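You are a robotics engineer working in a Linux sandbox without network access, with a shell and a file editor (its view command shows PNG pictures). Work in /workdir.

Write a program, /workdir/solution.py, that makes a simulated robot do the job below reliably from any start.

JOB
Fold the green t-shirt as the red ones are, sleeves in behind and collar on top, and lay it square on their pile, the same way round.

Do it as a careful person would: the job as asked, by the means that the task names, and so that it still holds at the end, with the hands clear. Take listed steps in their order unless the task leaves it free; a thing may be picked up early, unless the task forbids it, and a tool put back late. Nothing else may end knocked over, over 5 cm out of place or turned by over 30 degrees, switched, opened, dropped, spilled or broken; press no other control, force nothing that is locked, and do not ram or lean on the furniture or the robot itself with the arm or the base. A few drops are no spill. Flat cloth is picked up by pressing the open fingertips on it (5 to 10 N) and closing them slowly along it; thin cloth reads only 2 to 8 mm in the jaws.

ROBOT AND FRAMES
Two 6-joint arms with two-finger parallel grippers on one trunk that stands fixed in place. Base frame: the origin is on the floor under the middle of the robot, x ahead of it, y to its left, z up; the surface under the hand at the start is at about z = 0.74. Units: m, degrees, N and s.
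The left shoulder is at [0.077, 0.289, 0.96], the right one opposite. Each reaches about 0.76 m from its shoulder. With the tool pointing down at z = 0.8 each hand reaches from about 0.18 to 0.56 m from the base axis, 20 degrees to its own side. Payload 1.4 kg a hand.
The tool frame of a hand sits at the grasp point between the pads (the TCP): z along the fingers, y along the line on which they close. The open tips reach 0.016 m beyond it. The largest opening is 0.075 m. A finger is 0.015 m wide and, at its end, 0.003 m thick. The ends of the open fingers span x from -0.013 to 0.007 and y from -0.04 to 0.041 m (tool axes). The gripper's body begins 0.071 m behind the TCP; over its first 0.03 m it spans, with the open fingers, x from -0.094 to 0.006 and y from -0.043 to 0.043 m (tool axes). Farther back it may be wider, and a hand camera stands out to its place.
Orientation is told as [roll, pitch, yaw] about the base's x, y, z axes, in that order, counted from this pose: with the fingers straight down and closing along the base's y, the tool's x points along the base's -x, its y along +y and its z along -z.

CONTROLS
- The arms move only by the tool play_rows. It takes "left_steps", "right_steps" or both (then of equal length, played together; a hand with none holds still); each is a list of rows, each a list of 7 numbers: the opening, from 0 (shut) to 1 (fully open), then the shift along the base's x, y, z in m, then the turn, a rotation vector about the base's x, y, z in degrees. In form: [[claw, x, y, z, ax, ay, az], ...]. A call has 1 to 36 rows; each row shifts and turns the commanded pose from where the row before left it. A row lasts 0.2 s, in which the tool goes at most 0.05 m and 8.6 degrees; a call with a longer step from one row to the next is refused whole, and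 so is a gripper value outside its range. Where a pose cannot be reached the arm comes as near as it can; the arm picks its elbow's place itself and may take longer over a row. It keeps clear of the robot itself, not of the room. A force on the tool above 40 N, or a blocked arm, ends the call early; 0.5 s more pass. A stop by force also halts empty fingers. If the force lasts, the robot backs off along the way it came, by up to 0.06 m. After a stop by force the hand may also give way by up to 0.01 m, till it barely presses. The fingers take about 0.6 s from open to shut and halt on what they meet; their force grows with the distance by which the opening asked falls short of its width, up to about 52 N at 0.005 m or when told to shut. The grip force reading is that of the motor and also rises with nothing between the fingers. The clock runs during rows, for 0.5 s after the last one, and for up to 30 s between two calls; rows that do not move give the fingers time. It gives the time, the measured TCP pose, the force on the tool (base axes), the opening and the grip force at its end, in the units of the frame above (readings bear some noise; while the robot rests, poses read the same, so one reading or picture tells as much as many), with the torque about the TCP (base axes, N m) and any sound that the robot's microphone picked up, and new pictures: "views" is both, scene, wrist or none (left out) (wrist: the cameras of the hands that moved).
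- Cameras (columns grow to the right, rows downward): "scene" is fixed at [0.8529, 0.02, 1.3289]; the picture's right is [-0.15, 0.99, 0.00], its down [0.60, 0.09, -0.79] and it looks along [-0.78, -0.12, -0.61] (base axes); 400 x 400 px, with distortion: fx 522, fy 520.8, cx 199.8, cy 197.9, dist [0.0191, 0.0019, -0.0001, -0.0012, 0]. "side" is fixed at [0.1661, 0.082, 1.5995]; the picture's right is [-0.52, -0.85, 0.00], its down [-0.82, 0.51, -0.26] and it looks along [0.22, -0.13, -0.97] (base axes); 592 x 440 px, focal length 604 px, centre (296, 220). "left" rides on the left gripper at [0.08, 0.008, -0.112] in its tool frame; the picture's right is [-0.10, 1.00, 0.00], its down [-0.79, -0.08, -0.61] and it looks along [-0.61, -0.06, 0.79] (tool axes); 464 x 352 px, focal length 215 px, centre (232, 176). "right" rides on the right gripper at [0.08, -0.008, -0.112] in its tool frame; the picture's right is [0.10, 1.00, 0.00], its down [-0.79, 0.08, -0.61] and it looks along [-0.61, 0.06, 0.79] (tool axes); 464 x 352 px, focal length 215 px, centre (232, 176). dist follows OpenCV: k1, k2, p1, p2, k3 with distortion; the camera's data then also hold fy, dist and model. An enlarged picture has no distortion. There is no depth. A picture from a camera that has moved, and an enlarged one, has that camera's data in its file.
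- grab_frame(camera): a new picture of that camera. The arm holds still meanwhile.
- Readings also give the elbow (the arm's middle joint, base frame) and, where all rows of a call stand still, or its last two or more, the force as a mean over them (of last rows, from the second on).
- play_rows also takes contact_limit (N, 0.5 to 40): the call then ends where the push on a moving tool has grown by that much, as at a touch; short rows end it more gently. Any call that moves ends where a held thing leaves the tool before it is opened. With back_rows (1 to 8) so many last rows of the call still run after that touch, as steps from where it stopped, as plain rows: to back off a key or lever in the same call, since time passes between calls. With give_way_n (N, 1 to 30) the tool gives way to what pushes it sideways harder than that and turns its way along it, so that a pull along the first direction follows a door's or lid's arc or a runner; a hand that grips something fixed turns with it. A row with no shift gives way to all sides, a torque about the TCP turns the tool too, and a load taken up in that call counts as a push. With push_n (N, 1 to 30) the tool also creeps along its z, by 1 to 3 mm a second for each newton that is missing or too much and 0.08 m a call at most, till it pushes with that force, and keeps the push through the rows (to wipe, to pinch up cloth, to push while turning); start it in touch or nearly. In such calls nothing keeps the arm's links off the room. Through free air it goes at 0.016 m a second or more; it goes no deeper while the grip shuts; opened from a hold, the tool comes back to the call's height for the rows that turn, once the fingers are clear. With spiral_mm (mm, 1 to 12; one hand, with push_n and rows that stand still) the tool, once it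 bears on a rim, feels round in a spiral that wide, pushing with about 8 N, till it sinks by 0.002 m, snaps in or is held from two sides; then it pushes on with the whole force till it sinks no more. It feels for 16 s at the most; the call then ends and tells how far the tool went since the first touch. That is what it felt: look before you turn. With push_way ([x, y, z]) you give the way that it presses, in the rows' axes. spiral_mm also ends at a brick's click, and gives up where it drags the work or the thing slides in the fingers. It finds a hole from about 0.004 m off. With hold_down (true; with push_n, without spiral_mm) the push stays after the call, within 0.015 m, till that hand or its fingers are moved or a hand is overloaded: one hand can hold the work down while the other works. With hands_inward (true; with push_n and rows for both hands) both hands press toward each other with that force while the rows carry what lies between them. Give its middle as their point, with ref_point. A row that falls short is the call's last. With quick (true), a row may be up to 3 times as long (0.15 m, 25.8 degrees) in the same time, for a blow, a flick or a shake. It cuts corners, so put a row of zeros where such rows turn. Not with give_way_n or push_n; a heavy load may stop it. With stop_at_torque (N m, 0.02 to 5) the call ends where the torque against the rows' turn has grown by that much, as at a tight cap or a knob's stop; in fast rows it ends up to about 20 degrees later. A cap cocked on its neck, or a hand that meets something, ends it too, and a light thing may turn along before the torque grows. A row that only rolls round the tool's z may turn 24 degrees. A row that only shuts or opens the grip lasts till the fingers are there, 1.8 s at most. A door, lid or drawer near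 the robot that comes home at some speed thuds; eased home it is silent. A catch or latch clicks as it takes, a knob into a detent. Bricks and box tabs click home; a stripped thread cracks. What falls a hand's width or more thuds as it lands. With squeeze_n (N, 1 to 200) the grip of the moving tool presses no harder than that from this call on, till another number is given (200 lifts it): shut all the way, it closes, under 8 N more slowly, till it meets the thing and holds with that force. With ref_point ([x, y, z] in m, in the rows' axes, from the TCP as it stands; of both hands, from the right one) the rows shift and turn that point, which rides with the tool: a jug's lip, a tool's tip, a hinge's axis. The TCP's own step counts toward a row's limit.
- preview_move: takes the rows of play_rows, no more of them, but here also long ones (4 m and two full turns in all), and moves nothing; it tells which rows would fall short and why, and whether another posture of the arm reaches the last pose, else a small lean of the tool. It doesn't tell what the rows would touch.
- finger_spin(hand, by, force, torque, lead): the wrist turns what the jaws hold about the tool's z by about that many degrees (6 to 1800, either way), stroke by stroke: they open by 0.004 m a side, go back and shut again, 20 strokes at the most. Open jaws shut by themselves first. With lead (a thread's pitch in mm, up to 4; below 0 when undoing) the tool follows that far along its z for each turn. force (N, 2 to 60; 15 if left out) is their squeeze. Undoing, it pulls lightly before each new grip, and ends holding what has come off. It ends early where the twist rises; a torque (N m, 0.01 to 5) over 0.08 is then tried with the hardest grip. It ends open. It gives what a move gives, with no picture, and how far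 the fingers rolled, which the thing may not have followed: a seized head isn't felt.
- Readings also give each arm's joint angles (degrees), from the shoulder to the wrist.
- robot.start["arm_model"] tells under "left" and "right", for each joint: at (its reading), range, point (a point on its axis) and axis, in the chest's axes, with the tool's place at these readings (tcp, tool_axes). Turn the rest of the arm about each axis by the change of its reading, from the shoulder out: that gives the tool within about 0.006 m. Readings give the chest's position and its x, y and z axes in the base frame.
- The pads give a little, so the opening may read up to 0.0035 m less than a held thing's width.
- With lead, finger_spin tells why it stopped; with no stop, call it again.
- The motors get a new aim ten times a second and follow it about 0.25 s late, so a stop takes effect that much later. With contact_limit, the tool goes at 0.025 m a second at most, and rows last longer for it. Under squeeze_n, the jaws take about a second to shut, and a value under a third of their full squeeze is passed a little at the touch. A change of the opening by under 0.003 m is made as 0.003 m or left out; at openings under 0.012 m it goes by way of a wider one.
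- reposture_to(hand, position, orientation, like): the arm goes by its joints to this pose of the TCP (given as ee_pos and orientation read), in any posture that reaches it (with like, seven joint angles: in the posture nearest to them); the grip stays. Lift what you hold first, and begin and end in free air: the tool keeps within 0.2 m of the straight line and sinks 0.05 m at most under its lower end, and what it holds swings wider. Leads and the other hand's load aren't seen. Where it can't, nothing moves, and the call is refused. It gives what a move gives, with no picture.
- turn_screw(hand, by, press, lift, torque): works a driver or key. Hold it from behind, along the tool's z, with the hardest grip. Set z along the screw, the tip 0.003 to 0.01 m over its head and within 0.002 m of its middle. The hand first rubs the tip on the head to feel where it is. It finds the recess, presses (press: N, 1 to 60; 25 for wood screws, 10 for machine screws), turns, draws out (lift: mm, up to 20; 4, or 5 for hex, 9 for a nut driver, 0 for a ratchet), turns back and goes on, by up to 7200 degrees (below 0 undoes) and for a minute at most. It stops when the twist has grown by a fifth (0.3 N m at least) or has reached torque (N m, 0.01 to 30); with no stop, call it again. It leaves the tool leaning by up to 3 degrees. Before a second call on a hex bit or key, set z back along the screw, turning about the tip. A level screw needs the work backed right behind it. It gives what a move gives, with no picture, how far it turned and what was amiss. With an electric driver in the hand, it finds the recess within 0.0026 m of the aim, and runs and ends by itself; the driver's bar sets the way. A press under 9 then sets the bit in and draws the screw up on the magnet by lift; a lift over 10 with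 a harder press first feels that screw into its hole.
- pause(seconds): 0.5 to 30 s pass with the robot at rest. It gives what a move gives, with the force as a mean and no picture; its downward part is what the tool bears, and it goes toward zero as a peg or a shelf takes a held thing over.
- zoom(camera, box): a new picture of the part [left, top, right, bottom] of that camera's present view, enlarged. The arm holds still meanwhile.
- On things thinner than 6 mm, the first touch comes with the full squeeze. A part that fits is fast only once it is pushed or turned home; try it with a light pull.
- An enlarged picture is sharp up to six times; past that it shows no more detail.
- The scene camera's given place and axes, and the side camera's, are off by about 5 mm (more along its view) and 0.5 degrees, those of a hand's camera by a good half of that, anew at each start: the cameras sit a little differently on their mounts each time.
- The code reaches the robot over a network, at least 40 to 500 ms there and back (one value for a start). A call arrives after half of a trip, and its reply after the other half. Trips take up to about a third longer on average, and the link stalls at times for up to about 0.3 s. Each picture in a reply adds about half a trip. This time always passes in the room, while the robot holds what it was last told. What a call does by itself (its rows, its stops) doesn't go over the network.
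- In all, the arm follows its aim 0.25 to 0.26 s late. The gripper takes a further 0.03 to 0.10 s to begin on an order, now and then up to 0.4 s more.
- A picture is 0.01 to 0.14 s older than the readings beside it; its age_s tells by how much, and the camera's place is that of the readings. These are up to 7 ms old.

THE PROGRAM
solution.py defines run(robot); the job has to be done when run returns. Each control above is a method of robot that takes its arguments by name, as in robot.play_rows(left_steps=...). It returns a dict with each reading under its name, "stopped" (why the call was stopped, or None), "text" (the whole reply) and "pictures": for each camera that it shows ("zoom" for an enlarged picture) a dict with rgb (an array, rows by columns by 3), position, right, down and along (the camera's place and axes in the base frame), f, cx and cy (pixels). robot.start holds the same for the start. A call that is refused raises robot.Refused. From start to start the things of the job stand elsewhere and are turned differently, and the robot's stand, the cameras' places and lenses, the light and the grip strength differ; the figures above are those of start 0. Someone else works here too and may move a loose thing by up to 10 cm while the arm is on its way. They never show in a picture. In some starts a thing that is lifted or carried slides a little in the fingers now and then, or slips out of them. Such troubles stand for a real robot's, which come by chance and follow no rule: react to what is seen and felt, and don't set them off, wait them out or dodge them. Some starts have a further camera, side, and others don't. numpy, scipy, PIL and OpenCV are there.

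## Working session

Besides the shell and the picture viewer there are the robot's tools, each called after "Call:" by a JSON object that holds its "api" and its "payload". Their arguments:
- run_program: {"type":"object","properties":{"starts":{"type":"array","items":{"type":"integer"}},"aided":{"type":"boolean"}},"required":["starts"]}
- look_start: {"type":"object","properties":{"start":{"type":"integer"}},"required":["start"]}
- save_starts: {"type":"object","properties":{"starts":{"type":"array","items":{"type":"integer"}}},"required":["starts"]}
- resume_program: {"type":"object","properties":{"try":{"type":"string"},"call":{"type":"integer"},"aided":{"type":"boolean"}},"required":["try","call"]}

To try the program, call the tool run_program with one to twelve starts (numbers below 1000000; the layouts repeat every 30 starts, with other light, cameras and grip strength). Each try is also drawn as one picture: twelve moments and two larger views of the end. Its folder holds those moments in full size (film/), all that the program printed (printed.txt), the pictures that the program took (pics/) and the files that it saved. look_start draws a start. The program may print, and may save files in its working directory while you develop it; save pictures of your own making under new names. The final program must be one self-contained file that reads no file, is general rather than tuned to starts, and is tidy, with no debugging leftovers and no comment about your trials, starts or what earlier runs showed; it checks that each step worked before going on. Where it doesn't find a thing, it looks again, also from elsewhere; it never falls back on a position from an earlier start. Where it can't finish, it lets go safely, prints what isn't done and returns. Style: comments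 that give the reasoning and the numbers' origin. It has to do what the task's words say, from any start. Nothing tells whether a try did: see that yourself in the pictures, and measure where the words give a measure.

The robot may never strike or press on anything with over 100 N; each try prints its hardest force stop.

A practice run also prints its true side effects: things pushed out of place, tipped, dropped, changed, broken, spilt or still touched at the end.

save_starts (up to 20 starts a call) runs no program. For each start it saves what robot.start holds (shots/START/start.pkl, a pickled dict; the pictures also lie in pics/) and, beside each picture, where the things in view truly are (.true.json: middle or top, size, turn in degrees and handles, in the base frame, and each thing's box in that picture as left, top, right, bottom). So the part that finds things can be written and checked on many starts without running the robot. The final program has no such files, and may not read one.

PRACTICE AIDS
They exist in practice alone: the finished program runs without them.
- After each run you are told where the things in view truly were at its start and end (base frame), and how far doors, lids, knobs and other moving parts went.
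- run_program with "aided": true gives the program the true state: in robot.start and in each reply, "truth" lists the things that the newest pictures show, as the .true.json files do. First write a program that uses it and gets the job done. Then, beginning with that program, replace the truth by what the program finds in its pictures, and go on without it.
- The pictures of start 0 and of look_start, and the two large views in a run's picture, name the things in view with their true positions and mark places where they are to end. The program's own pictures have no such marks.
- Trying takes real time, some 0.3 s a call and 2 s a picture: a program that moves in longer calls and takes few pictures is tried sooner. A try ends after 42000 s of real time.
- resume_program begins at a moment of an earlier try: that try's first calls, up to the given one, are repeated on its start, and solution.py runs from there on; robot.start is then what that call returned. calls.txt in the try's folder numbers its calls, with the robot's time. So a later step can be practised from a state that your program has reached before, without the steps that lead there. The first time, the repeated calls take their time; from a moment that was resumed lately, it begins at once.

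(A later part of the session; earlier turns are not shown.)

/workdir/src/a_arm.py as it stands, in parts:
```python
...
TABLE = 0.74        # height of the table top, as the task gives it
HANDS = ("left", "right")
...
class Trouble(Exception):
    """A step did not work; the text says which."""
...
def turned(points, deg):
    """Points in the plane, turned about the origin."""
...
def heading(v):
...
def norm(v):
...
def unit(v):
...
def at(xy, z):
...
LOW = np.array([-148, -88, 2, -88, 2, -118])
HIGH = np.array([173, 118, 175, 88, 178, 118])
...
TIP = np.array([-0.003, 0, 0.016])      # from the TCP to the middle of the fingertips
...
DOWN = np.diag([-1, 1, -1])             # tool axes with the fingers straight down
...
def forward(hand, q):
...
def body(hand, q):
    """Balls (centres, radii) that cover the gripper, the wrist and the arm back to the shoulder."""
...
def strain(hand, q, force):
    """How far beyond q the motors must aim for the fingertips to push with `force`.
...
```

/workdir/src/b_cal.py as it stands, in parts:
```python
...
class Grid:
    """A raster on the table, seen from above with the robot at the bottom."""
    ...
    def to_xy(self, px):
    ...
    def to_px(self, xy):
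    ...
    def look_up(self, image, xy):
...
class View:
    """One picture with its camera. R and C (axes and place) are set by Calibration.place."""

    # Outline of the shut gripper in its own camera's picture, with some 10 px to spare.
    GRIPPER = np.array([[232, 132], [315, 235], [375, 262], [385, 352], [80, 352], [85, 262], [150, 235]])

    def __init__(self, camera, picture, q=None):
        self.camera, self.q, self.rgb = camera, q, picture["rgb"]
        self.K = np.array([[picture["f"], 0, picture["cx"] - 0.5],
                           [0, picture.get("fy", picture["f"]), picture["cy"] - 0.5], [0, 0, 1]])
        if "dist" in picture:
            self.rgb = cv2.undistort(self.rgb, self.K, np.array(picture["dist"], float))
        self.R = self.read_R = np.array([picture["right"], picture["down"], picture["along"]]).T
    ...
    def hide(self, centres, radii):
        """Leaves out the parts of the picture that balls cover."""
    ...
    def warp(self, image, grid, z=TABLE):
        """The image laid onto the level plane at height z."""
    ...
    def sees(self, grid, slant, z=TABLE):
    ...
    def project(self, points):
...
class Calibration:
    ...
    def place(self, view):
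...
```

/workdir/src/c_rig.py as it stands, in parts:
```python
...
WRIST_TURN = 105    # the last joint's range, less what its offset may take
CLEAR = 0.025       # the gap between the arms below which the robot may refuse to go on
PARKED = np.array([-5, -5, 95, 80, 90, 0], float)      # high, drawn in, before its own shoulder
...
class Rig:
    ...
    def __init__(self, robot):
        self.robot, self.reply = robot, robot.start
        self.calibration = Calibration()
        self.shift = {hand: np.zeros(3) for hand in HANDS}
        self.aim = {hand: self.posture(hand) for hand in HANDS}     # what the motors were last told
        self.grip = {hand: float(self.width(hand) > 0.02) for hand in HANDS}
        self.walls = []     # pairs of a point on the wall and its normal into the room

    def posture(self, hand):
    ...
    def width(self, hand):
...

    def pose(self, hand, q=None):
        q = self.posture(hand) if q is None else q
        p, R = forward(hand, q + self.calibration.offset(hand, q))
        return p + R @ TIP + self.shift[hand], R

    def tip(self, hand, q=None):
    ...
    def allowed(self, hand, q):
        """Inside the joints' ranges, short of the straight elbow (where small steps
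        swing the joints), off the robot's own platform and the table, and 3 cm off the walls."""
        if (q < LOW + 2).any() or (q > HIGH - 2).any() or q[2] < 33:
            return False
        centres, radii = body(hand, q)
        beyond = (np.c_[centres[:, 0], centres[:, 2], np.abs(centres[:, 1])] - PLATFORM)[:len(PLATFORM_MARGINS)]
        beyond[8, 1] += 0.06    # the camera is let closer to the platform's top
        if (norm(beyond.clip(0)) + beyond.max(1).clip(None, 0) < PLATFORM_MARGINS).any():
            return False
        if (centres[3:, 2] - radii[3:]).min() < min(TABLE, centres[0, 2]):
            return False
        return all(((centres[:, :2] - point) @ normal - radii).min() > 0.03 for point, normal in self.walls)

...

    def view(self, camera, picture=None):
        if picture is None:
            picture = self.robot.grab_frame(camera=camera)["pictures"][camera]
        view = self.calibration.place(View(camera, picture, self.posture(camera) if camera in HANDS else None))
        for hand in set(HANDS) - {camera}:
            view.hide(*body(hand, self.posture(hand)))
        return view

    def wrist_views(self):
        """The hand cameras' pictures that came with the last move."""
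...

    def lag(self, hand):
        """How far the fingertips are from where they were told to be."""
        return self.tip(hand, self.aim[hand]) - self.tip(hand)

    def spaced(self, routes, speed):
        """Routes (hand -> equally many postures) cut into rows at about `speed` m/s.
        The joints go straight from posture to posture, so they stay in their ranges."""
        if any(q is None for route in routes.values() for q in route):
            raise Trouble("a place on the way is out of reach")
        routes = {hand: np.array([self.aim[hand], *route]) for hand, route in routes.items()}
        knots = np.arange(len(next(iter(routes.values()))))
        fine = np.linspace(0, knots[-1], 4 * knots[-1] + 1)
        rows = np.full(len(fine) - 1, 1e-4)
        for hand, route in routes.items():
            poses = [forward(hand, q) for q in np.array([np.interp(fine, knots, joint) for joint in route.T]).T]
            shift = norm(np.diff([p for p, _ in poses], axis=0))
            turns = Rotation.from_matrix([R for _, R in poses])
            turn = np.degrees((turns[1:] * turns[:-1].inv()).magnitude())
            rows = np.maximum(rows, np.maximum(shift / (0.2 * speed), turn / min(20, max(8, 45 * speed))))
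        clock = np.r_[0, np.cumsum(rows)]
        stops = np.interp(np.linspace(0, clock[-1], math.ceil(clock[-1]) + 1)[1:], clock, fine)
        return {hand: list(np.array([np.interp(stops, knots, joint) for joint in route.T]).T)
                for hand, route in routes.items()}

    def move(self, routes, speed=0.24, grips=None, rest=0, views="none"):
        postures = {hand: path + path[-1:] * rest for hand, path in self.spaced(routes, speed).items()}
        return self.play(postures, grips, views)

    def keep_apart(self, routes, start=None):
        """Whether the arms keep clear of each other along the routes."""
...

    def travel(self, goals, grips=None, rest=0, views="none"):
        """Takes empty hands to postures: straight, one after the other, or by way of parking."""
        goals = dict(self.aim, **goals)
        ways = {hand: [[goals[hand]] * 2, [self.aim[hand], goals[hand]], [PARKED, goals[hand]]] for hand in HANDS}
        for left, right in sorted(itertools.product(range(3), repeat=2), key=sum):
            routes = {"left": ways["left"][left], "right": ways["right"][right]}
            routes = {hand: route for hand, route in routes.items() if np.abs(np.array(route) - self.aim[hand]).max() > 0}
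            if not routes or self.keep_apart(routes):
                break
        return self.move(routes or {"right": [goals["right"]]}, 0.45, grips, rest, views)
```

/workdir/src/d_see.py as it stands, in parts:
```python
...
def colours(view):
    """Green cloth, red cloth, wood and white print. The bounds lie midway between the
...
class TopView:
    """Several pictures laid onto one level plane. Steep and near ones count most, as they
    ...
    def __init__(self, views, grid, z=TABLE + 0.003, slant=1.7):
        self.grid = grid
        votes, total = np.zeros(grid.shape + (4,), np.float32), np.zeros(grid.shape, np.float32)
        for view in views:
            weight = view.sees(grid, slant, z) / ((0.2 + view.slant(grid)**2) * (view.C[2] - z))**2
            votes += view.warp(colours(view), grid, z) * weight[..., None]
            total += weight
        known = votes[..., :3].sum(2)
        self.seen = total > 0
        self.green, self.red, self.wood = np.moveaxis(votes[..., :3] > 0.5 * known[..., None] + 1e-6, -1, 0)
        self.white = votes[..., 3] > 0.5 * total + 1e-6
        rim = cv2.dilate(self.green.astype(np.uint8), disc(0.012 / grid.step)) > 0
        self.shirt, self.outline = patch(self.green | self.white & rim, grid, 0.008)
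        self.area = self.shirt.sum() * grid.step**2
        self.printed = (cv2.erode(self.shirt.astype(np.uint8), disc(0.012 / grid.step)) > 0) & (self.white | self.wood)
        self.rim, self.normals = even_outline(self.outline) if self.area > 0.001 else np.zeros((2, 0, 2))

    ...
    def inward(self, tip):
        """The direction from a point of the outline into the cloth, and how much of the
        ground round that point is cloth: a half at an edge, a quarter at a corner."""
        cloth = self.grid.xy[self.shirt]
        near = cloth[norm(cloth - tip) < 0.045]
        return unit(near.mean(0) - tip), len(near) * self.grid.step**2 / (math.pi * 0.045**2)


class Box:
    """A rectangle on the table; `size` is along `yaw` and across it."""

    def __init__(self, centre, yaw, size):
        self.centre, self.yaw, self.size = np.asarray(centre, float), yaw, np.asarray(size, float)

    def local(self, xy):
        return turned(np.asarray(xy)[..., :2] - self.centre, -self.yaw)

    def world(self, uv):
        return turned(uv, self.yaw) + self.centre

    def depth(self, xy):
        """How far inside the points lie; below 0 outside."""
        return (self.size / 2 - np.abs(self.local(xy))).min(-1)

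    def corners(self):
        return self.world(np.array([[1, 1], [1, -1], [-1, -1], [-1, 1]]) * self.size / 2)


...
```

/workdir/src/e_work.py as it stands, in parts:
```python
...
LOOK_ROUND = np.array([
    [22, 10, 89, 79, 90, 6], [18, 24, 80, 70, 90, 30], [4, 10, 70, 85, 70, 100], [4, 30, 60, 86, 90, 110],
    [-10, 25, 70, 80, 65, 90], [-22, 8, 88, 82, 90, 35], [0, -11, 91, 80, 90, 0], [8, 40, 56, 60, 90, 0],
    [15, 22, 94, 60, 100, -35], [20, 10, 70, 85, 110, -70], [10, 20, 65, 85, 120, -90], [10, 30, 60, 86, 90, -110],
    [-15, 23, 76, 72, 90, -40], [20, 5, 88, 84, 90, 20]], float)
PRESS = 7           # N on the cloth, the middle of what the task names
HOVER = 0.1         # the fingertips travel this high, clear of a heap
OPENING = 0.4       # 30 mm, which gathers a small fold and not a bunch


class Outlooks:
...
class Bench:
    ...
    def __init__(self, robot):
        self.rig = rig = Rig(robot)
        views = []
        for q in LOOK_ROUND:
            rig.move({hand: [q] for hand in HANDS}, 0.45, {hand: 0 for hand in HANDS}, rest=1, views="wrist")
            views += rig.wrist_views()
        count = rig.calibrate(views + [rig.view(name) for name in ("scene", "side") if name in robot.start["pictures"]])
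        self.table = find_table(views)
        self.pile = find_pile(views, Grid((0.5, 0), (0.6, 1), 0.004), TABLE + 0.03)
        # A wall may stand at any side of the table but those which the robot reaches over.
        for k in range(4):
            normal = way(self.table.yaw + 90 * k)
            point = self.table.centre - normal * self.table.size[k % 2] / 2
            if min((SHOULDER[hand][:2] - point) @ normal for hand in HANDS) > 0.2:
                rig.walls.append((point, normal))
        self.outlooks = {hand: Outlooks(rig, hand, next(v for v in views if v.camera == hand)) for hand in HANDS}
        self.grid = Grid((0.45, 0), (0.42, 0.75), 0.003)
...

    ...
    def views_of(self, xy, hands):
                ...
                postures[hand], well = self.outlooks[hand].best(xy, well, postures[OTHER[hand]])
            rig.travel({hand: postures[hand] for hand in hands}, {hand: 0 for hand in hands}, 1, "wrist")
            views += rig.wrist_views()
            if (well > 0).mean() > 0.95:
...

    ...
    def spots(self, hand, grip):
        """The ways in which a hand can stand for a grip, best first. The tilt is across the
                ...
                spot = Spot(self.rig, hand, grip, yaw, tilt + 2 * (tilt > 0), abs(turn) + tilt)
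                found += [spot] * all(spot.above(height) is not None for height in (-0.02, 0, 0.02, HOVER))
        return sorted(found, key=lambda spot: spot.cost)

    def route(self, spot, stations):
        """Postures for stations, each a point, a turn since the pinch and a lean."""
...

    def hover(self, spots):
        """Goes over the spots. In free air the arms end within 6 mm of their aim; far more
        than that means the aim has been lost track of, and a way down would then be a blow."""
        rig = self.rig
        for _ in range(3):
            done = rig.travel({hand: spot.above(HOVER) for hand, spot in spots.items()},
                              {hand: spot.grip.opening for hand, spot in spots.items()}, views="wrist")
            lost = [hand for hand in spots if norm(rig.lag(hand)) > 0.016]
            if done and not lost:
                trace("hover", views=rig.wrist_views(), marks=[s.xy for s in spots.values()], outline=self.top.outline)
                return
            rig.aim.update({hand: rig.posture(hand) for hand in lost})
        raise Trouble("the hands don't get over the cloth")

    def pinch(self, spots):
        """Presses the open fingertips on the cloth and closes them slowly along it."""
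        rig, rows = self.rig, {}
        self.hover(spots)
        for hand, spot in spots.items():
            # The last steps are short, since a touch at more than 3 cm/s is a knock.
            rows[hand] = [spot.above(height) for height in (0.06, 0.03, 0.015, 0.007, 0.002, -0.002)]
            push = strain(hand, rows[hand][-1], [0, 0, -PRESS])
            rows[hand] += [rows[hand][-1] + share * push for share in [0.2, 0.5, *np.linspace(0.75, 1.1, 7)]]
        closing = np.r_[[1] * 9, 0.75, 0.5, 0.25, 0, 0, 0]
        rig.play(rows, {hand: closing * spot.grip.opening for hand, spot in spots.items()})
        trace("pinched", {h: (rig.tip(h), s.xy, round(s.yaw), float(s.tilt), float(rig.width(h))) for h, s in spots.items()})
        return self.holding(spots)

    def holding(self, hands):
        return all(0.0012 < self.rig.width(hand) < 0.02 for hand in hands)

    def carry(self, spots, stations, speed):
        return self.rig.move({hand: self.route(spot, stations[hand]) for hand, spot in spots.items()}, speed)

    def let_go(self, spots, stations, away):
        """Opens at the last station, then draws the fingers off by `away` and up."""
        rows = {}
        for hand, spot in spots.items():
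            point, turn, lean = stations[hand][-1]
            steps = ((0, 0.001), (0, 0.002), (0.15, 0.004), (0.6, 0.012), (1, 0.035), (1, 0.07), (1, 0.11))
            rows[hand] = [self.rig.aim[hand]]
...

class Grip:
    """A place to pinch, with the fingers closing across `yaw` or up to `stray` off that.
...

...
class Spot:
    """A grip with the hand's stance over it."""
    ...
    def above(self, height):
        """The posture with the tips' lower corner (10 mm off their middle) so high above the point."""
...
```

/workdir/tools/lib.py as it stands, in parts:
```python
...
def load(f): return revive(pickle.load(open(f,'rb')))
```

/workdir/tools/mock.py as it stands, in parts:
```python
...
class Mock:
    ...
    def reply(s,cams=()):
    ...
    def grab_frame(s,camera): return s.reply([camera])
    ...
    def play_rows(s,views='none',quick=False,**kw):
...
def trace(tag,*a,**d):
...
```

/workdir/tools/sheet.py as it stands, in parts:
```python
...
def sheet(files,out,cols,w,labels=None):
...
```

```bash
cd /workdir && python3 - <<'EOF'
s=open('/workdir/src/b_cal.py').read()
s=s.replace('''    # Outline of the shut gripper in its own camera's picture, with some 10 px to spare.
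    GRIPPER = np.array([[232, 132], [315, 235], [375, 262], [385, 352], [80, 352], [85, 262], [150, 235]])''','''    # Outline of the half open gripper in its own camera's picture, with some 8 px to spare.
    GRIPPER = np.array([[196, 140], [268, 140], [325, 225], [372, 255], [385, 352], [80, 352], [92, 255], [140, 225]])''')
open('/workdir/src/b_cal.py','w').write(s)
s=open('/workdir/src/d_see.py').read()
s=s.replace('''class Box:
''','''    def drift(self, view, xy):
        """How far from here a close view shows the cloth round xy, and what share
        of that neighbourhood still differs once this shift is allowed for."""
        near, wide = Grid(xy, 0.07, 0.002), Grid(xy, 0.11, 0.002)
        green, red, wood, _ = np.moveaxis(view.warp(colours(view), near, self.z), -1, 0)
        heed = view.sees(near, 2, self.z) * np.exp(-(norm(near.xy - xy) / 0.045)**2)
        heed = heed / (heed.sum() + 1)
        expected = cv2.GaussianBlur(self.grid.look_up(self.shirt, wide.xy).astype(np.float32), (0, 0), 1)
        differs = (heed * green).sum() + cv2.matchTemplate(expected, np.float32(heed * (red + wood - green)), cv2.TM_CCORR)
        shifts = Grid((0, 0), 0.04, 0.002).to_xy(np.dstack(np.meshgrid(np.arange(41), np.arange(41)))) * -1
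        best = np.unravel_index((differs + 0.8 * norm(shifts)).argmin(), differs.shape)
        return shifts[best], differs[best]


class Box:
''').replace("""        return unit(near.mean(0) - tip), len(near) * self.grid.step**2 / (math.pi * 0.045**2)

""","""        return unit(near.mean(0) - tip), len(near) * self.grid.step**2 / (math.pi * 0.045**2)
""").replace("        self.grid = grid\n        votes","        self.grid, self.z = grid, z\n        votes")
open('/workdir/src/d_see.py','w').write(s)
EOF
cat > /tmp/t4.py <<'EOF'
exec(open('/workdir/tools/off.py').read())
G=Grid((0.45, 0), (0.42, 0.75), 0.003)
for folder in sorted(glob.glob(sys.argv[1])):
    out=[]
    for f in sorted(glob.glob(folder+'/tr_*.pkl')):
        tag=f[:-4].split('_')[-1]
        if tag in('room','pile'): continue
        d=load(f)
        if tag!='hover': top=TopView(d['views'],G,d.get('z',TABLE+0.003));last=tag;continue
        for v in d['views']:
            m=min(d['marks'],key=lambda m:norm(v.project(at(m,TABLE))-[232,105]))
            if norm(v.project(at(m,TABLE))-[232,105])>60: continue
            s,e=top.drift(v,m);out.append(f"{last[0]}{v.camera[0].upper()}{s[0]*1000:.0f},{s[1]*1000:.0f}"+(f"/{e:.2f}" if e>0.04 else ''))
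    print(folder.split('start')[1],' '.join(out))
EOF
python3 /tmp/t4.py 'runs/012_start*'; grep -h '# room' runs/012_start*/log.txt | sed -E 's/array//g' | cut -c1-105
```

```text
0 hR-4,8/0.04 tL-4,-4/0.05 lL40,-0/0.05 lR2,-2 lL-0,-2 lR6,-0 lL2,2 lR2,-0 oL2,-0 oR4,-2
11 hR-0,-8/0.05 tL-2,-8/0.04 lL-18,4 lR2,-2 lL2,-0 lR4,-0 lL4,2 lR-8,16 lL2,2 lR-0,6/0.06 lL4,2 lR4,4/0.05
12 hR-2,4 tL24,-6/0.09 lL-8,4 lR2,-0 lR2,2 tL8,4/0.05 lR2,2 tL28,-10/0.06 lL-28,6 lR2,2 lR4,40
13 hR-0,-8/0.04 tL-0,-0/0.07 lL2,-0 lR2,2 lL6,2 lR-0,-2/0.06 lR-0,-6/0.04 lR-0,2
14 hR-6,-2/0.05 tL2,2 lL4,2/0.04 lR4,-2 lL10,2
17 hR2,-4/0.04 tL-0,-0/0.05 lL4,-2 lR2,2 lL10,-0 lR4,2 lR-0,-0 lR14,-2 lL4,2 lR8,6 oL-4,-4
18 hR-0,4/0.05 tL-2,-2 lL6,-0 lR2,-2 lL4,-0 lR-0,-0 lL2,-2 lR-0,-4 lL-0,-0 lR-2,-0/0.04 lL2,-0 lR-0,2
22 hR-10,4 tL2,2 lL28,-0 lR2,-0 lL-40,-16/0.18 lL2,-4 tR-22,-6 lR6,-2 tL2,4 lL4,2
27 hR32,-4/0.04 lR4,8/0.05
28 hR34,-4 lR4,8/0.06 tL-0,-2 lR40,16/0.04 tL-6,-6/0.04 lR-32,-16/0.06 tL6,2/0.06 lR2,4 lL2,-0 lR12,6
29 hR-2,8/0.04 tL2,-2 lL8,-4 lR-0,-2 lL2,-0
7 hR-2,2 tL-0,-0/0.04 lL-6,6/0.04 lR2,-2 lL2,-0 oL-0,-0 oR4,2 sR2,-20/0.05 hR2,-4
   # room 1405 {'left': ([ 0.011, -0.008, -0.002]), 'right': ([ 0.004, -0.007, -0.001])} {'centre': ([ 0.
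   # room 1395 {'left': ([-0.002,  0.006,  0.005]), 'right': ([-0.007,  0.003,  0.001])} {'centre': ([ 0.
   # room 1346 {'left': ([-0.01 ,  0.011,  0.007]), 'right': ([ 0.006,  0.008, -0.001])} {'centre': ([ 0.
   # room 1873 {'left': ([ 0.003, -0.003,  0.002]), 'right': ([-0.008, -0.01 ,  0.002])} {'centre': ([ 0.
   # room 1617 {'left': ([0.004, 0.   , 0.   ]), 'right': ([-0.014, -0.004,  0.002])} {'centre': ([ 0.636
   # room 1150 {'left': ([ 0.008, -0.001,  0.003]), 'right': ([ 0.014,  0.007, -0.001])} {'centre': ([ 0.
   # room 1355 {'left': ([ 0.004, -0.002,  0.002]), 'right': ([ 0.   , -0.   ,  0.003])} {'centre': ([ 0.
   # room 1183 {'left': ([ 0.012, -0.006,  0.004]), 'right': ([-0.01 , -0.004,  0.003])} {'centre': ([ 0.
   # room 1357 {'left': ([0.01 , 0.001, 0.006]), 'right': ([ 0.017,  0.001, -0.007])} {'centre': ([ 0.628
   # room 1308 {'left': ([ 0.001, -0.006,  0.002]), 'right': ([ 0.018, -0.001,  0.001])} {'centre': ([ 0.
   # room 1468 {'left': ([ 0.009, -0.007, -0.003]), 'right': ([-0.005, -0.003,  0.003])} {'centre': ([ 0.
   # room 1448 {'left': ([-0.003,  0.01 ,  0.005]), 'right': ([0.003, 0.009, 0.004])} {'centre': ([ 0.6  
```

```bash
cd /workdir && python3 - <<'EOF'
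exec(open('/workdir/tools/off.py').read())
import json
for s,tr in ((27,'020_heap'),(28,'020_heap'),(0,'020_heap'),(0,'035_hover'),(22,'035_hover'),(7,'035_hover'),(13,'020_heap'),(29,'020_heap')):
    d=load(f'runs/012_start{s}/tr_{tr}.pkl')
    js=[json.load(open(f)) for f in sorted(glob.glob(f'runs/012_start{s}/pics/*.json'))]
    for v in d['views']:
        j=[j for j in js if norm(np.array(j['position'])-v.read_C)<1e-4]
        print(s,tr,v.camera,v.q.round(0),j[0].get('age_s') if j else None)
EOF
grep -E '^(19|20|21) ' runs/012_start27/log.txt | cut -c1-150
```

```text
27 020_heap left [20. 27. 65. 85. 90. -0.] 0.132
27 020_heap right [ 20.  12.  51.  79. 115. -90.] 0.118
28 020_heap left [20. 30. 79. 71. 90.  0.] 0.053
28 020_heap right [-10.  -7.  70.  86.  65.  89.] 0.029
0 020_heap left [20. 28. 29. 84. 65. 90.] 0.031
0 020_heap right [ 30.  11. 102.  66.  90.  -0.] 0.023
0 035_hover left [21. 65. 30. 74. 95. 58.] 0.043
0 035_hover right [11. 51. 58. 69. 91. 58.] 0.036
22 035_hover left [20. 68. 25. 81. 91. 60.] 0.081
22 035_hover right [12. 61. 40. 80. 90. 50.] 0.085
7 035_hover left [ 27.  67.  28.  79. 111.  66.] 0.042
7 035_hover right [10. 50. 62. 69. 90. 56.] 0.025
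13 020_heap left [20. 42. 29. 73. 65. 90.] 0.107
13 020_heap right [10. 12. 56. 84. 65. 90.] 0.082
29 020_heap left [-10.  12.  54.  85.  45.  89.] 0.025
29 020_heap right [ 60.  26.  37.  82. 115. -90.] 0.043
19 [42.7|112] play_rows l2:[0.39  0.05  0.858] F[7.0, -4.7, -0.2] w0.0 r2:[ 0.655 -0.116  0.883] F[-2.5, -0.3, -0.6] w0.0
20 [44.8|117] play_rows l6:[0.394 0.178 1.002] F[0.0, 0.2, -0.8] w0.0 r6:[ 0.469 -0.269  1.221] F[3.1, -0.6, 1.8] w0.0
21 [46.3|119] play_rows l2:[0.299 0.321 1.04 ] F[1.6, -0.6, 3.4] w0.0
```

```bash
cd /workdir && python3 - <<'EOF'
exec(open('/workdir/tools/off.py').read())
d0=load('runs/012_start0/tr_020_heap.pkl');A=np.array(d0['truth']['own_corners'])[:,:2]
ims=[];lab=[]
for s in (27,28):
    d=load(f'runs/012_start{s}/tr_020_heap.pkl');B=np.array(d['truth']['own_corners'])[:,:2]
    a=heading(B[2]-B[0])-heading(A[2]-A[0]);o=turned(d0['outline']-A.mean(0),a)+B.mean(0)
    g=Grid(o.mean(0),0.2,0.0013)
    for tr in ('020_heap','022_hover','025_laid'):
        for v in load(f'runs/012_start{s}/tr_{tr}.pkl')['views']:
            im=v.warp(v.rgb,g)[...,::-1].copy();im[~v.sees(g,1.7)]//=2;cv2.polylines(im,[np.round(g.to_px(o)).astype(np.int32)],True,(255,255,0),1);ims.append(im);lab.append(f'{s} {tr} {v.camera}')
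sheet(ims,'v/a.png',5,300,lab)
EOF
```

```text
(no output)
```

View /workdir/v/a.png

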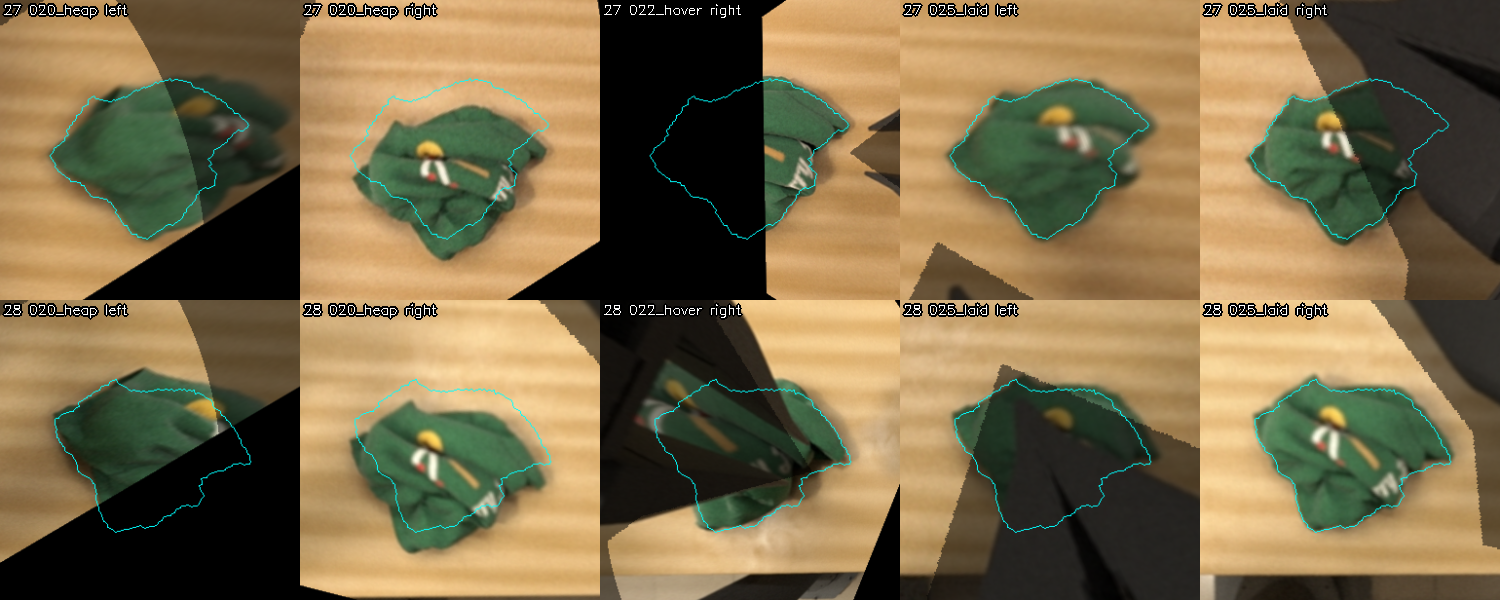

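```bash
cd /workdir && cp -r src old/src_012 && python3 - <<'EOF'
s=open('/workdir/src/c_rig.py').read()
a=s.index("    def view(self, camera, picture=None):");b=s.index("    def lag(self, hand):")
s=s[:a]+'''    def view(self, camera):
        """A picture is older than the readings beside it, so it only counts once they have stopped changing."""
        for _ in range(4):
            before = np.array([self.posture(hand) for hand in HANDS])
            self.reply = self.robot.grab_frame(camera=camera)
            if np.abs(before - [self.posture(hand) for hand in HANDS]).max() < 0.15:
                break
            trace("moving", camera, before - [self.posture(hand) for hand in HANDS])
        view = self.calibration.place(View(camera, self.reply["pictures"][camera], self.posture(camera) if camera in HANDS else None))
        for hand in set(HANDS) - {camera}:
            view.hide(*body(hand, self.posture(hand)))
        return view

    def rows(self, hand, postures, grips):
        poses = [forward(hand, q) for q in (self.aim[hand], *postures)]
        return [[float(grip), *(p1 - p0).tolist(), *Rotation.from_matrix(R1 @ R0.T).as_rotvec(degrees=True).tolist()]
                for (p0, R0), (p1, R1), grip in zip(poses, poses[1:], grips)]

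    def play(self, postures, grips=None):
        """Plays one row for each posture (hand -> list). Rows are steps, so one that falls short
        leaves the aim that much in doubt; past 12 mm in all, going on could end in a blow.
        A hand that has lost its cloth goes on; one that has met something does not."""
        count, first = len(next(iter(postures.values()))), 0
        grips = {hand: np.broadcast_to((grips or {}).get(hand, self.grip[hand]), count) for hand in postures}
        while first < count:
            last = min(first + 36, count)
            steps = {hand + "_steps": self.rows(hand, postures[hand][first:last], grips[hand][first:last]) for hand in postures}
            rows = np.vstack(list(steps.values()))
            length = max(norm(rows[:, 1:4]).max() / 0.0495, norm(rows[:, 4:]).max() / 8.5)
            if length > 3:
                raise Trouble("a step is too long")
            self.reply = self.robot.play_rows(quick=bool(length > 1), **steps)
            text, stopped = self.reply["text"], self.reply["stopped"]
            cut = re.search(r"(?:out of reach|stopped).*?row (\\d+)", text)
            first = first + max(1, int(cut[1])) if cut else last
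            self.doubt += sum(float(short) + 0.002 for short in re.findall(r"short by ([\\d.]+) m", text))
            for hand in postures:
                self.aim[hand] = self.posture(hand) if stopped else postures[hand][first - 1]
                self.grip[hand] = float(grips[hand][first - 1])
            if re.search("force|blocked", str(stopped)) or self.doubt > 0.012:
                raise Trouble("an arm was held up on its way")

    def reset(self, postures):
        """Sends the arms to postures outright and not in steps, so that their aim is known again."""
        for hand, q in postures.items():
            p, R = forward(hand, q)
            self.reply = self.robot.reposture_to(hand=hand, position=p.tolist(), like=np.insert(q, 2, 0).tolist(),
                                                 orientation=Rotation.from_matrix(R @ DOWN).as_euler("xyz", degrees=True).tolist())
            self.aim[hand] = self.posture(hand) if self.reply["stopped"] else q
            trace("reset", hand, self.posture(hand) - q)
        self.doubt = 0

    def shove(self, rises, grip=None):
        """Moves hands (hand -> m) straight up or down, from wherever they are."""
        count = max(3, math.ceil(max(map(abs, rises.values())) / 0.02))
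        self.grip.update({} if grip is None else dict.fromkeys(rises, grip))
        self.reply = self.robot.play_rows(**{hand + "_steps": [[self.grip[hand], 0, 0, float(rise) / count, 0, 0, 0]] * count
                                             for hand, rise in rises.items()})

'''+s[b:]
s=s.replace('''        self.grip = {hand: float(self.width(hand) > 0.02) for hand in HANDS}
''','''        self.doubt = 0                                              # how far off that may be
        self.grip = {hand: float(self.width(hand) > 0.02) for hand in HANDS}
''')
s=s.replace("CLEAR = 0.025 ","CLEAR = 0.03  ")
s=s.replace('''            shift = norm(np.diff([p for p, _ in poses], axis=0))
''','''            tips = np.array([p + R @ TIP for p, R in poses]) + self.shift[hand]
            shift, sinks = norm(np.diff(tips, axis=0)), -np.diff(tips[:, 2])
            # The last centimetres above the table go slowly, since a touch at over 3 cm/s is a knock.
            rows = np.maximum(rows, sinks / (0.2 * (0.03 + 3 * (tips[1:, 2] - TABLE - 0.005).clip(0))))
''')
s=s.replace('''    def move(self, routes, speed=0.24, grips=None, rest=0, views="none"):
        postures = {hand: path + path[-1:] * rest for hand, path in self.spaced(routes, speed).items()}
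        return self.play(postures, grips, views)''','''    def move(self, routes, speed=0.24, grips=None, rest=0):
        self.play({hand: path + path[-1:] * rest for hand, path in self.spaced(routes, speed).items()}, grips)''')
a=s.index("    def travel(self")
s=s[:a]+'''    def travel(self, goals, grips=None, rest=0):
        """Takes empty hands to postures: straight, one after the other, or by way of parking."""
        if self.doubt and not any(self.holds(hand) for hand in HANDS):
            self.reset(dict(self.aim))
        goals = dict(self.aim, **goals)
        ways = {hand: [[goal] * 3, [goal] * 3] for hand, goal in goals.items()}
        for hand, goal in goals.items():
            here, halfway = self.aim[hand], [(self.aim[hand] + goal) / 2]
            ways[hand] = [halfway + [goal], [goal, goal], [here, goal]] + [[PARKED, goal]] * (not self.holds(hand))
        for picks in sorted(itertools.product(*(range(len(ways[hand])) for hand in HANDS)), key=sum):
            routes = {hand: ways[hand][pick] for hand, pick in zip(HANDS, picks)}
            routes = {hand: route for hand, route in routes.items() if np.abs(np.array(route) - self.aim[hand]).max() > 0}
            if not routes:
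                return
            if self.keep_apart(routes):
                return self.move(routes, 0.45, grips, rest)
        raise Trouble("the arms are in each other's way")
'''
s=s.replace("        ways = {hand: [[goal] * 3, [goal] * 3] for hand, goal in goals.items()}\n","        ways = {}\n")
s=s.replace('''    def pose(self, hand, q=None):''','''    def holds(self, hand):
        """Shut fingers read 0 with nothing between them, and 1 mm or more with a single hem."""
        return self.grip[hand] == 0 and self.width(hand) > 0.0006

    def pose(self, hand, q=None):''')
s=s.replace("(q < LOW + 2).any() or (q > HIGH - 2).any()","(q < LOW + 2.5).any() or (q > HIGH - 2.5).any()")
open('/workdir/src/c_rig.py','w').write(s)

s=open('/workdir/src/e_work.py').read()
s=s.replace('''        views = []
        for q in LOOK_ROUND:
            rig.move({hand: [q] for hand in HANDS}, 0.45, {hand: 0 for hand in HANDS}, rest=1, views="wrist")
            views += rig.wrist_views()
''','''        rig.reset(dict.fromkeys(HANDS, LOOK_ROUND[0]))
        views = []
        for q in LOOK_ROUND:
            rig.move({hand: [q] for hand in HANDS}, 0.45, dict.fromkeys(HANDS, OPENING), rest=1)
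            views += [rig.view(hand) for hand in HANDS]
''')
s=s.replace("HOVER = 0.1         # the fingertips travel this high, clear of a heap","HOVER = 0.08        # the fingertips travel this high, clear of a heap")
s=s.replace('''            rig.travel({hand: postures[hand] for hand in hands}, {hand: 0 for hand in hands}, 1, "wrist")
            views += rig.wrist_views()''','''            rig.travel({hand: postures[hand] for hand in hands}, dict.fromkeys(hands, OPENING), rest=1)
            views += [rig.view(hand) for hand in hands]''')
a=s.index("    def hover(self, spots):");b=s.index("class Grip:")
s=s[:a]+'''    def hover(self, spots):
        """Goes over the spots and moves them to where the hands' own cameras now show the cloth."""
        rig = self.rig
        rig.travel({hand: spot.above(HOVER) for hand, spot in spots.items()}, {hand: spot.grip.opening for hand, spot in spots.items()}, rest=1)
        views = {hand: rig.view(hand) for hand in spots}
        drifts = {hand: self.top.drift(views[hand], spot.xy) for hand, spot in spots.items()}
        trace("hover", drifts, {h: rig.lag(h) for h in spots}, views=list(views.values()), marks=[s.xy for s in spots.values()], outline=self.top.outline)
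        for hand, (shift, differs) in drifts.items():
            # In free air the arms end within 6 mm of their aim; far more would make the way down a blow.
            if norm(rig.lag(hand)) > 0.016:
                raise Trouble("a hand doesn't get over the cloth")
            if norm(shift) > 0.025 or differs > 0.12:
                raise Trouble("the cloth isn't where it was seen")
            spots[hand] = spots[hand].moved(shift)

    def pinch(self, spots):
        """Presses the open fingertips on the cloth and closes them slowly along it."""
        rig, rows = self.rig, {}
        self.hover(spots)
        for hand, spot in spots.items():
            # The last steps are short, since a touch at more than 3 cm/s is a knock.
            rows[hand] = [spot.above(height) for height in (0.05, 0.028, 0.015, 0.007, 0.002, -0.002)]
            push = strain(hand, rows[hand][-1], [0, 0, -PRESS])
            rows[hand] += [rows[hand][-1] + share * push for share in [0.2, 0.5, *np.linspace(0.75, 1.1, 7)]]
        closing = np.r_[[1] * 9, 0.75, 0.5, 0.25, 0, 0, 0]
        rig.play(rows, {hand: closing * spot.grip.opening for hand, spot in spots.items()})
        trace("pinched", {h: (rig.tip(h), s.xy, round(s.yaw), float(s.tilt), float(rig.width(h))) for h, s in spots.items()})
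        if not all(rig.holds(hand) for hand in spots):
            self.let_go(spots, {hand: [(at(spot.xy, spot.grip.z + 0.003), 0, UPRIGHT)] for hand, spot in spots.items()})
            raise Trouble("the fingers missed the cloth")

    def carry(self, spots, stations, speed):
        self.rig.move({hand: self.route(spot, stations[hand]) for hand, spot in spots.items()}, speed)

    def let_go(self, spots, stations, away=(0, 0)):
        """Opens at the last station, then draws the fingers off by `away` and up."""
        rows = {}
        for hand, spot in spots.items():
            point, turn, lean = stations[hand][-1]
            steps = ((0, 0.001), (0, 0.002), (0.15, 0.004), (0.6, 0.012), (1, 0.035), (1, 0.07), (1, 0.11))
            rows[hand] = [self.rig.aim[hand]]
            for share, rise in steps:
                # The drawing off is given up where it would take the hand out of its room.
                fits = [q for q in self.route(spot, [(point + at(np.multiply(away, share * k), rise), turn, lean) for k in (1, 0)])
                        if q is not None and np.abs(q - rows[hand][-1]).max() < 22]
                rows[hand].append(fits[0] if fits else rows[hand][-1])
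        self.rig.play({hand: route[1:] for hand, route in rows.items()}, {hand: spot.grip.opening for hand, spot in spots.items()})

    def stand_back(self):
        """Sets down whatever is held and parks both arms, however they were left."""
        rig = self.rig
        drops = {hand: TABLE + 0.09 - rig.tip(hand)[2] for hand in HANDS if rig.holds(hand) and rig.tip(hand)[2] > TABLE + 0.1}
        if drops:
            rig.shove(drops)
        rig.shove(dict.fromkeys(HANDS, 0.005), 0.6)
        rig.shove({hand: max(0, TABLE + 0.16 - rig.tip(hand)[2]) for hand in HANDS})
        for hand in sorted(HANDS, key=lambda hand: -rig.tip(hand)[2]):
            rig.reset({hand: PARKED})


'''+s[b:]
s=s.replace('''OPENING = 0.4       # 30 mm, which gathers a small fold and not a bunch
''','''OPENING = 0.4       # 30 mm, which gathers a small fold and not a bunch
UPRIGHT = (0, 0)
''')
s=s.replace('''                found += [spot] * all(spot.above(height) is not None for height in (-0.02, 0, 0.02, HOVER))''','''                found += [spot] * spot.possible()''')
s+='''
    def possible(self):
        return all(self.above(height) is not None for height in (0, -0.02, 0.02, 0.028, 0.05, HOVER))

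    def moved(self, shift):
        """This spot shifted, as far as the arm can follow."""
        for share, more in itertools.product((1, 0.5), (0, 5)):
            spot = Spot(self.rig, self.hand, self.grip, self.yaw, self.tilt + more, self.cost)
            spot.xy = self.xy + share * shift
            if spot.possible():
                return spot
        return self
'''
open('/workdir/src/e_work.py','w').write(s)
EOF
grep -n "lag\|holding" src/*.py | head
```

```text
src/b_cal.py:60:                                   flags=cv2.INTER_LINEAR | cv2.WARP_INVERSE_MAP)
src/c_rig.py:161:    def lag(self, hand):
src/e_work.py:166:        trace("hover", drifts, {h: rig.lag(h) for h in spots}, views=list(views.values()), marks=[s.xy for s in spots.values()], outline=self.top.outline)
src/e_work.py:169:            if norm(rig.lag(hand)) > 0.016:
src/f_job.py:64:            if told - got > 0.02 or not self.holding(HANDS):
src/f_job.py:121:            if self.holding([hand]) and second and self.pinch(second):
```

```bash
cd /workdir && ls && ls src exp tools
```

```text
data
exp
old
pics
runs
shots
solution.py
src
start0
tools
v
exp:
e1.py
e2.py
e3.py
e4.py
e5.py
e6.py
e7.py
e8.py

src:
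a_arm.py
b_cal.py
c_rig.py
d_see.py
d_shirt.py
e_work.py
f_job.py

tools:
ba0.py
ba1.py
ba2.py
dev.py
fitbody.py
fitbody2.py
geo.py
lib.py
mk.sh
mock.py
off.py
sheet.py
summ.py
tcal.py
tcal2.py
tkin.py
tlie.py
tops.py
vis.py
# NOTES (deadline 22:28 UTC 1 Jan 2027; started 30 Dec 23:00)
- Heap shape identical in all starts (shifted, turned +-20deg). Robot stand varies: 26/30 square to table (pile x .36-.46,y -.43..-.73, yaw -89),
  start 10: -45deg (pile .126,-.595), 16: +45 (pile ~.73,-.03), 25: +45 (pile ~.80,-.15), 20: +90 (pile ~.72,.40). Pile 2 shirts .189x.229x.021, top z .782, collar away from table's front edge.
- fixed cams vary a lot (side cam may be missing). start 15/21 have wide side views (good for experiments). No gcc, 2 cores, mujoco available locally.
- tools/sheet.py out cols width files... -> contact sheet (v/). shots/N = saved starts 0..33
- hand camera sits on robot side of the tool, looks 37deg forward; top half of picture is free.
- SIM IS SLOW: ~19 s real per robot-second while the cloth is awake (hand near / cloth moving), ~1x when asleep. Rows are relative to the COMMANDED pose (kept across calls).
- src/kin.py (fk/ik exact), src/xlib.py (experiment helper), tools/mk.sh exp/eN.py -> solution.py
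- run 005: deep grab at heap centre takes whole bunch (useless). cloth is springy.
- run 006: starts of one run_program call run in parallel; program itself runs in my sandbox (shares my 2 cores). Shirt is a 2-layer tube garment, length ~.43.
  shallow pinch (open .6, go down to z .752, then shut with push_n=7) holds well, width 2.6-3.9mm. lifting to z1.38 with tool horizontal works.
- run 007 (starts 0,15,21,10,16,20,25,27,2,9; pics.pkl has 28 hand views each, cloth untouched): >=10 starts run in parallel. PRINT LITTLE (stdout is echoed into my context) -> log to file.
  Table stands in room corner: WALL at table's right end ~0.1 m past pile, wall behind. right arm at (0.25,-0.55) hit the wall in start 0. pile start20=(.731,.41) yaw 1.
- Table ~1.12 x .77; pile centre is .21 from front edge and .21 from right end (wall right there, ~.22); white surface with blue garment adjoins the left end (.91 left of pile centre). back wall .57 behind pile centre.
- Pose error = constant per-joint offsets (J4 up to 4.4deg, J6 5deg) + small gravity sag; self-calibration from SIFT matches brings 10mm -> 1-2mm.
PLAN: calibrate -> lowest-point regrasps on table until diagonal (sleeve tip + opposite hem corner) -> 2-hand lay-down -> fit folded template -> hem corners -> lay face down
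  -> side folds -> half fold -> ONE-handed carry to pile (left arm can't reach it).
```

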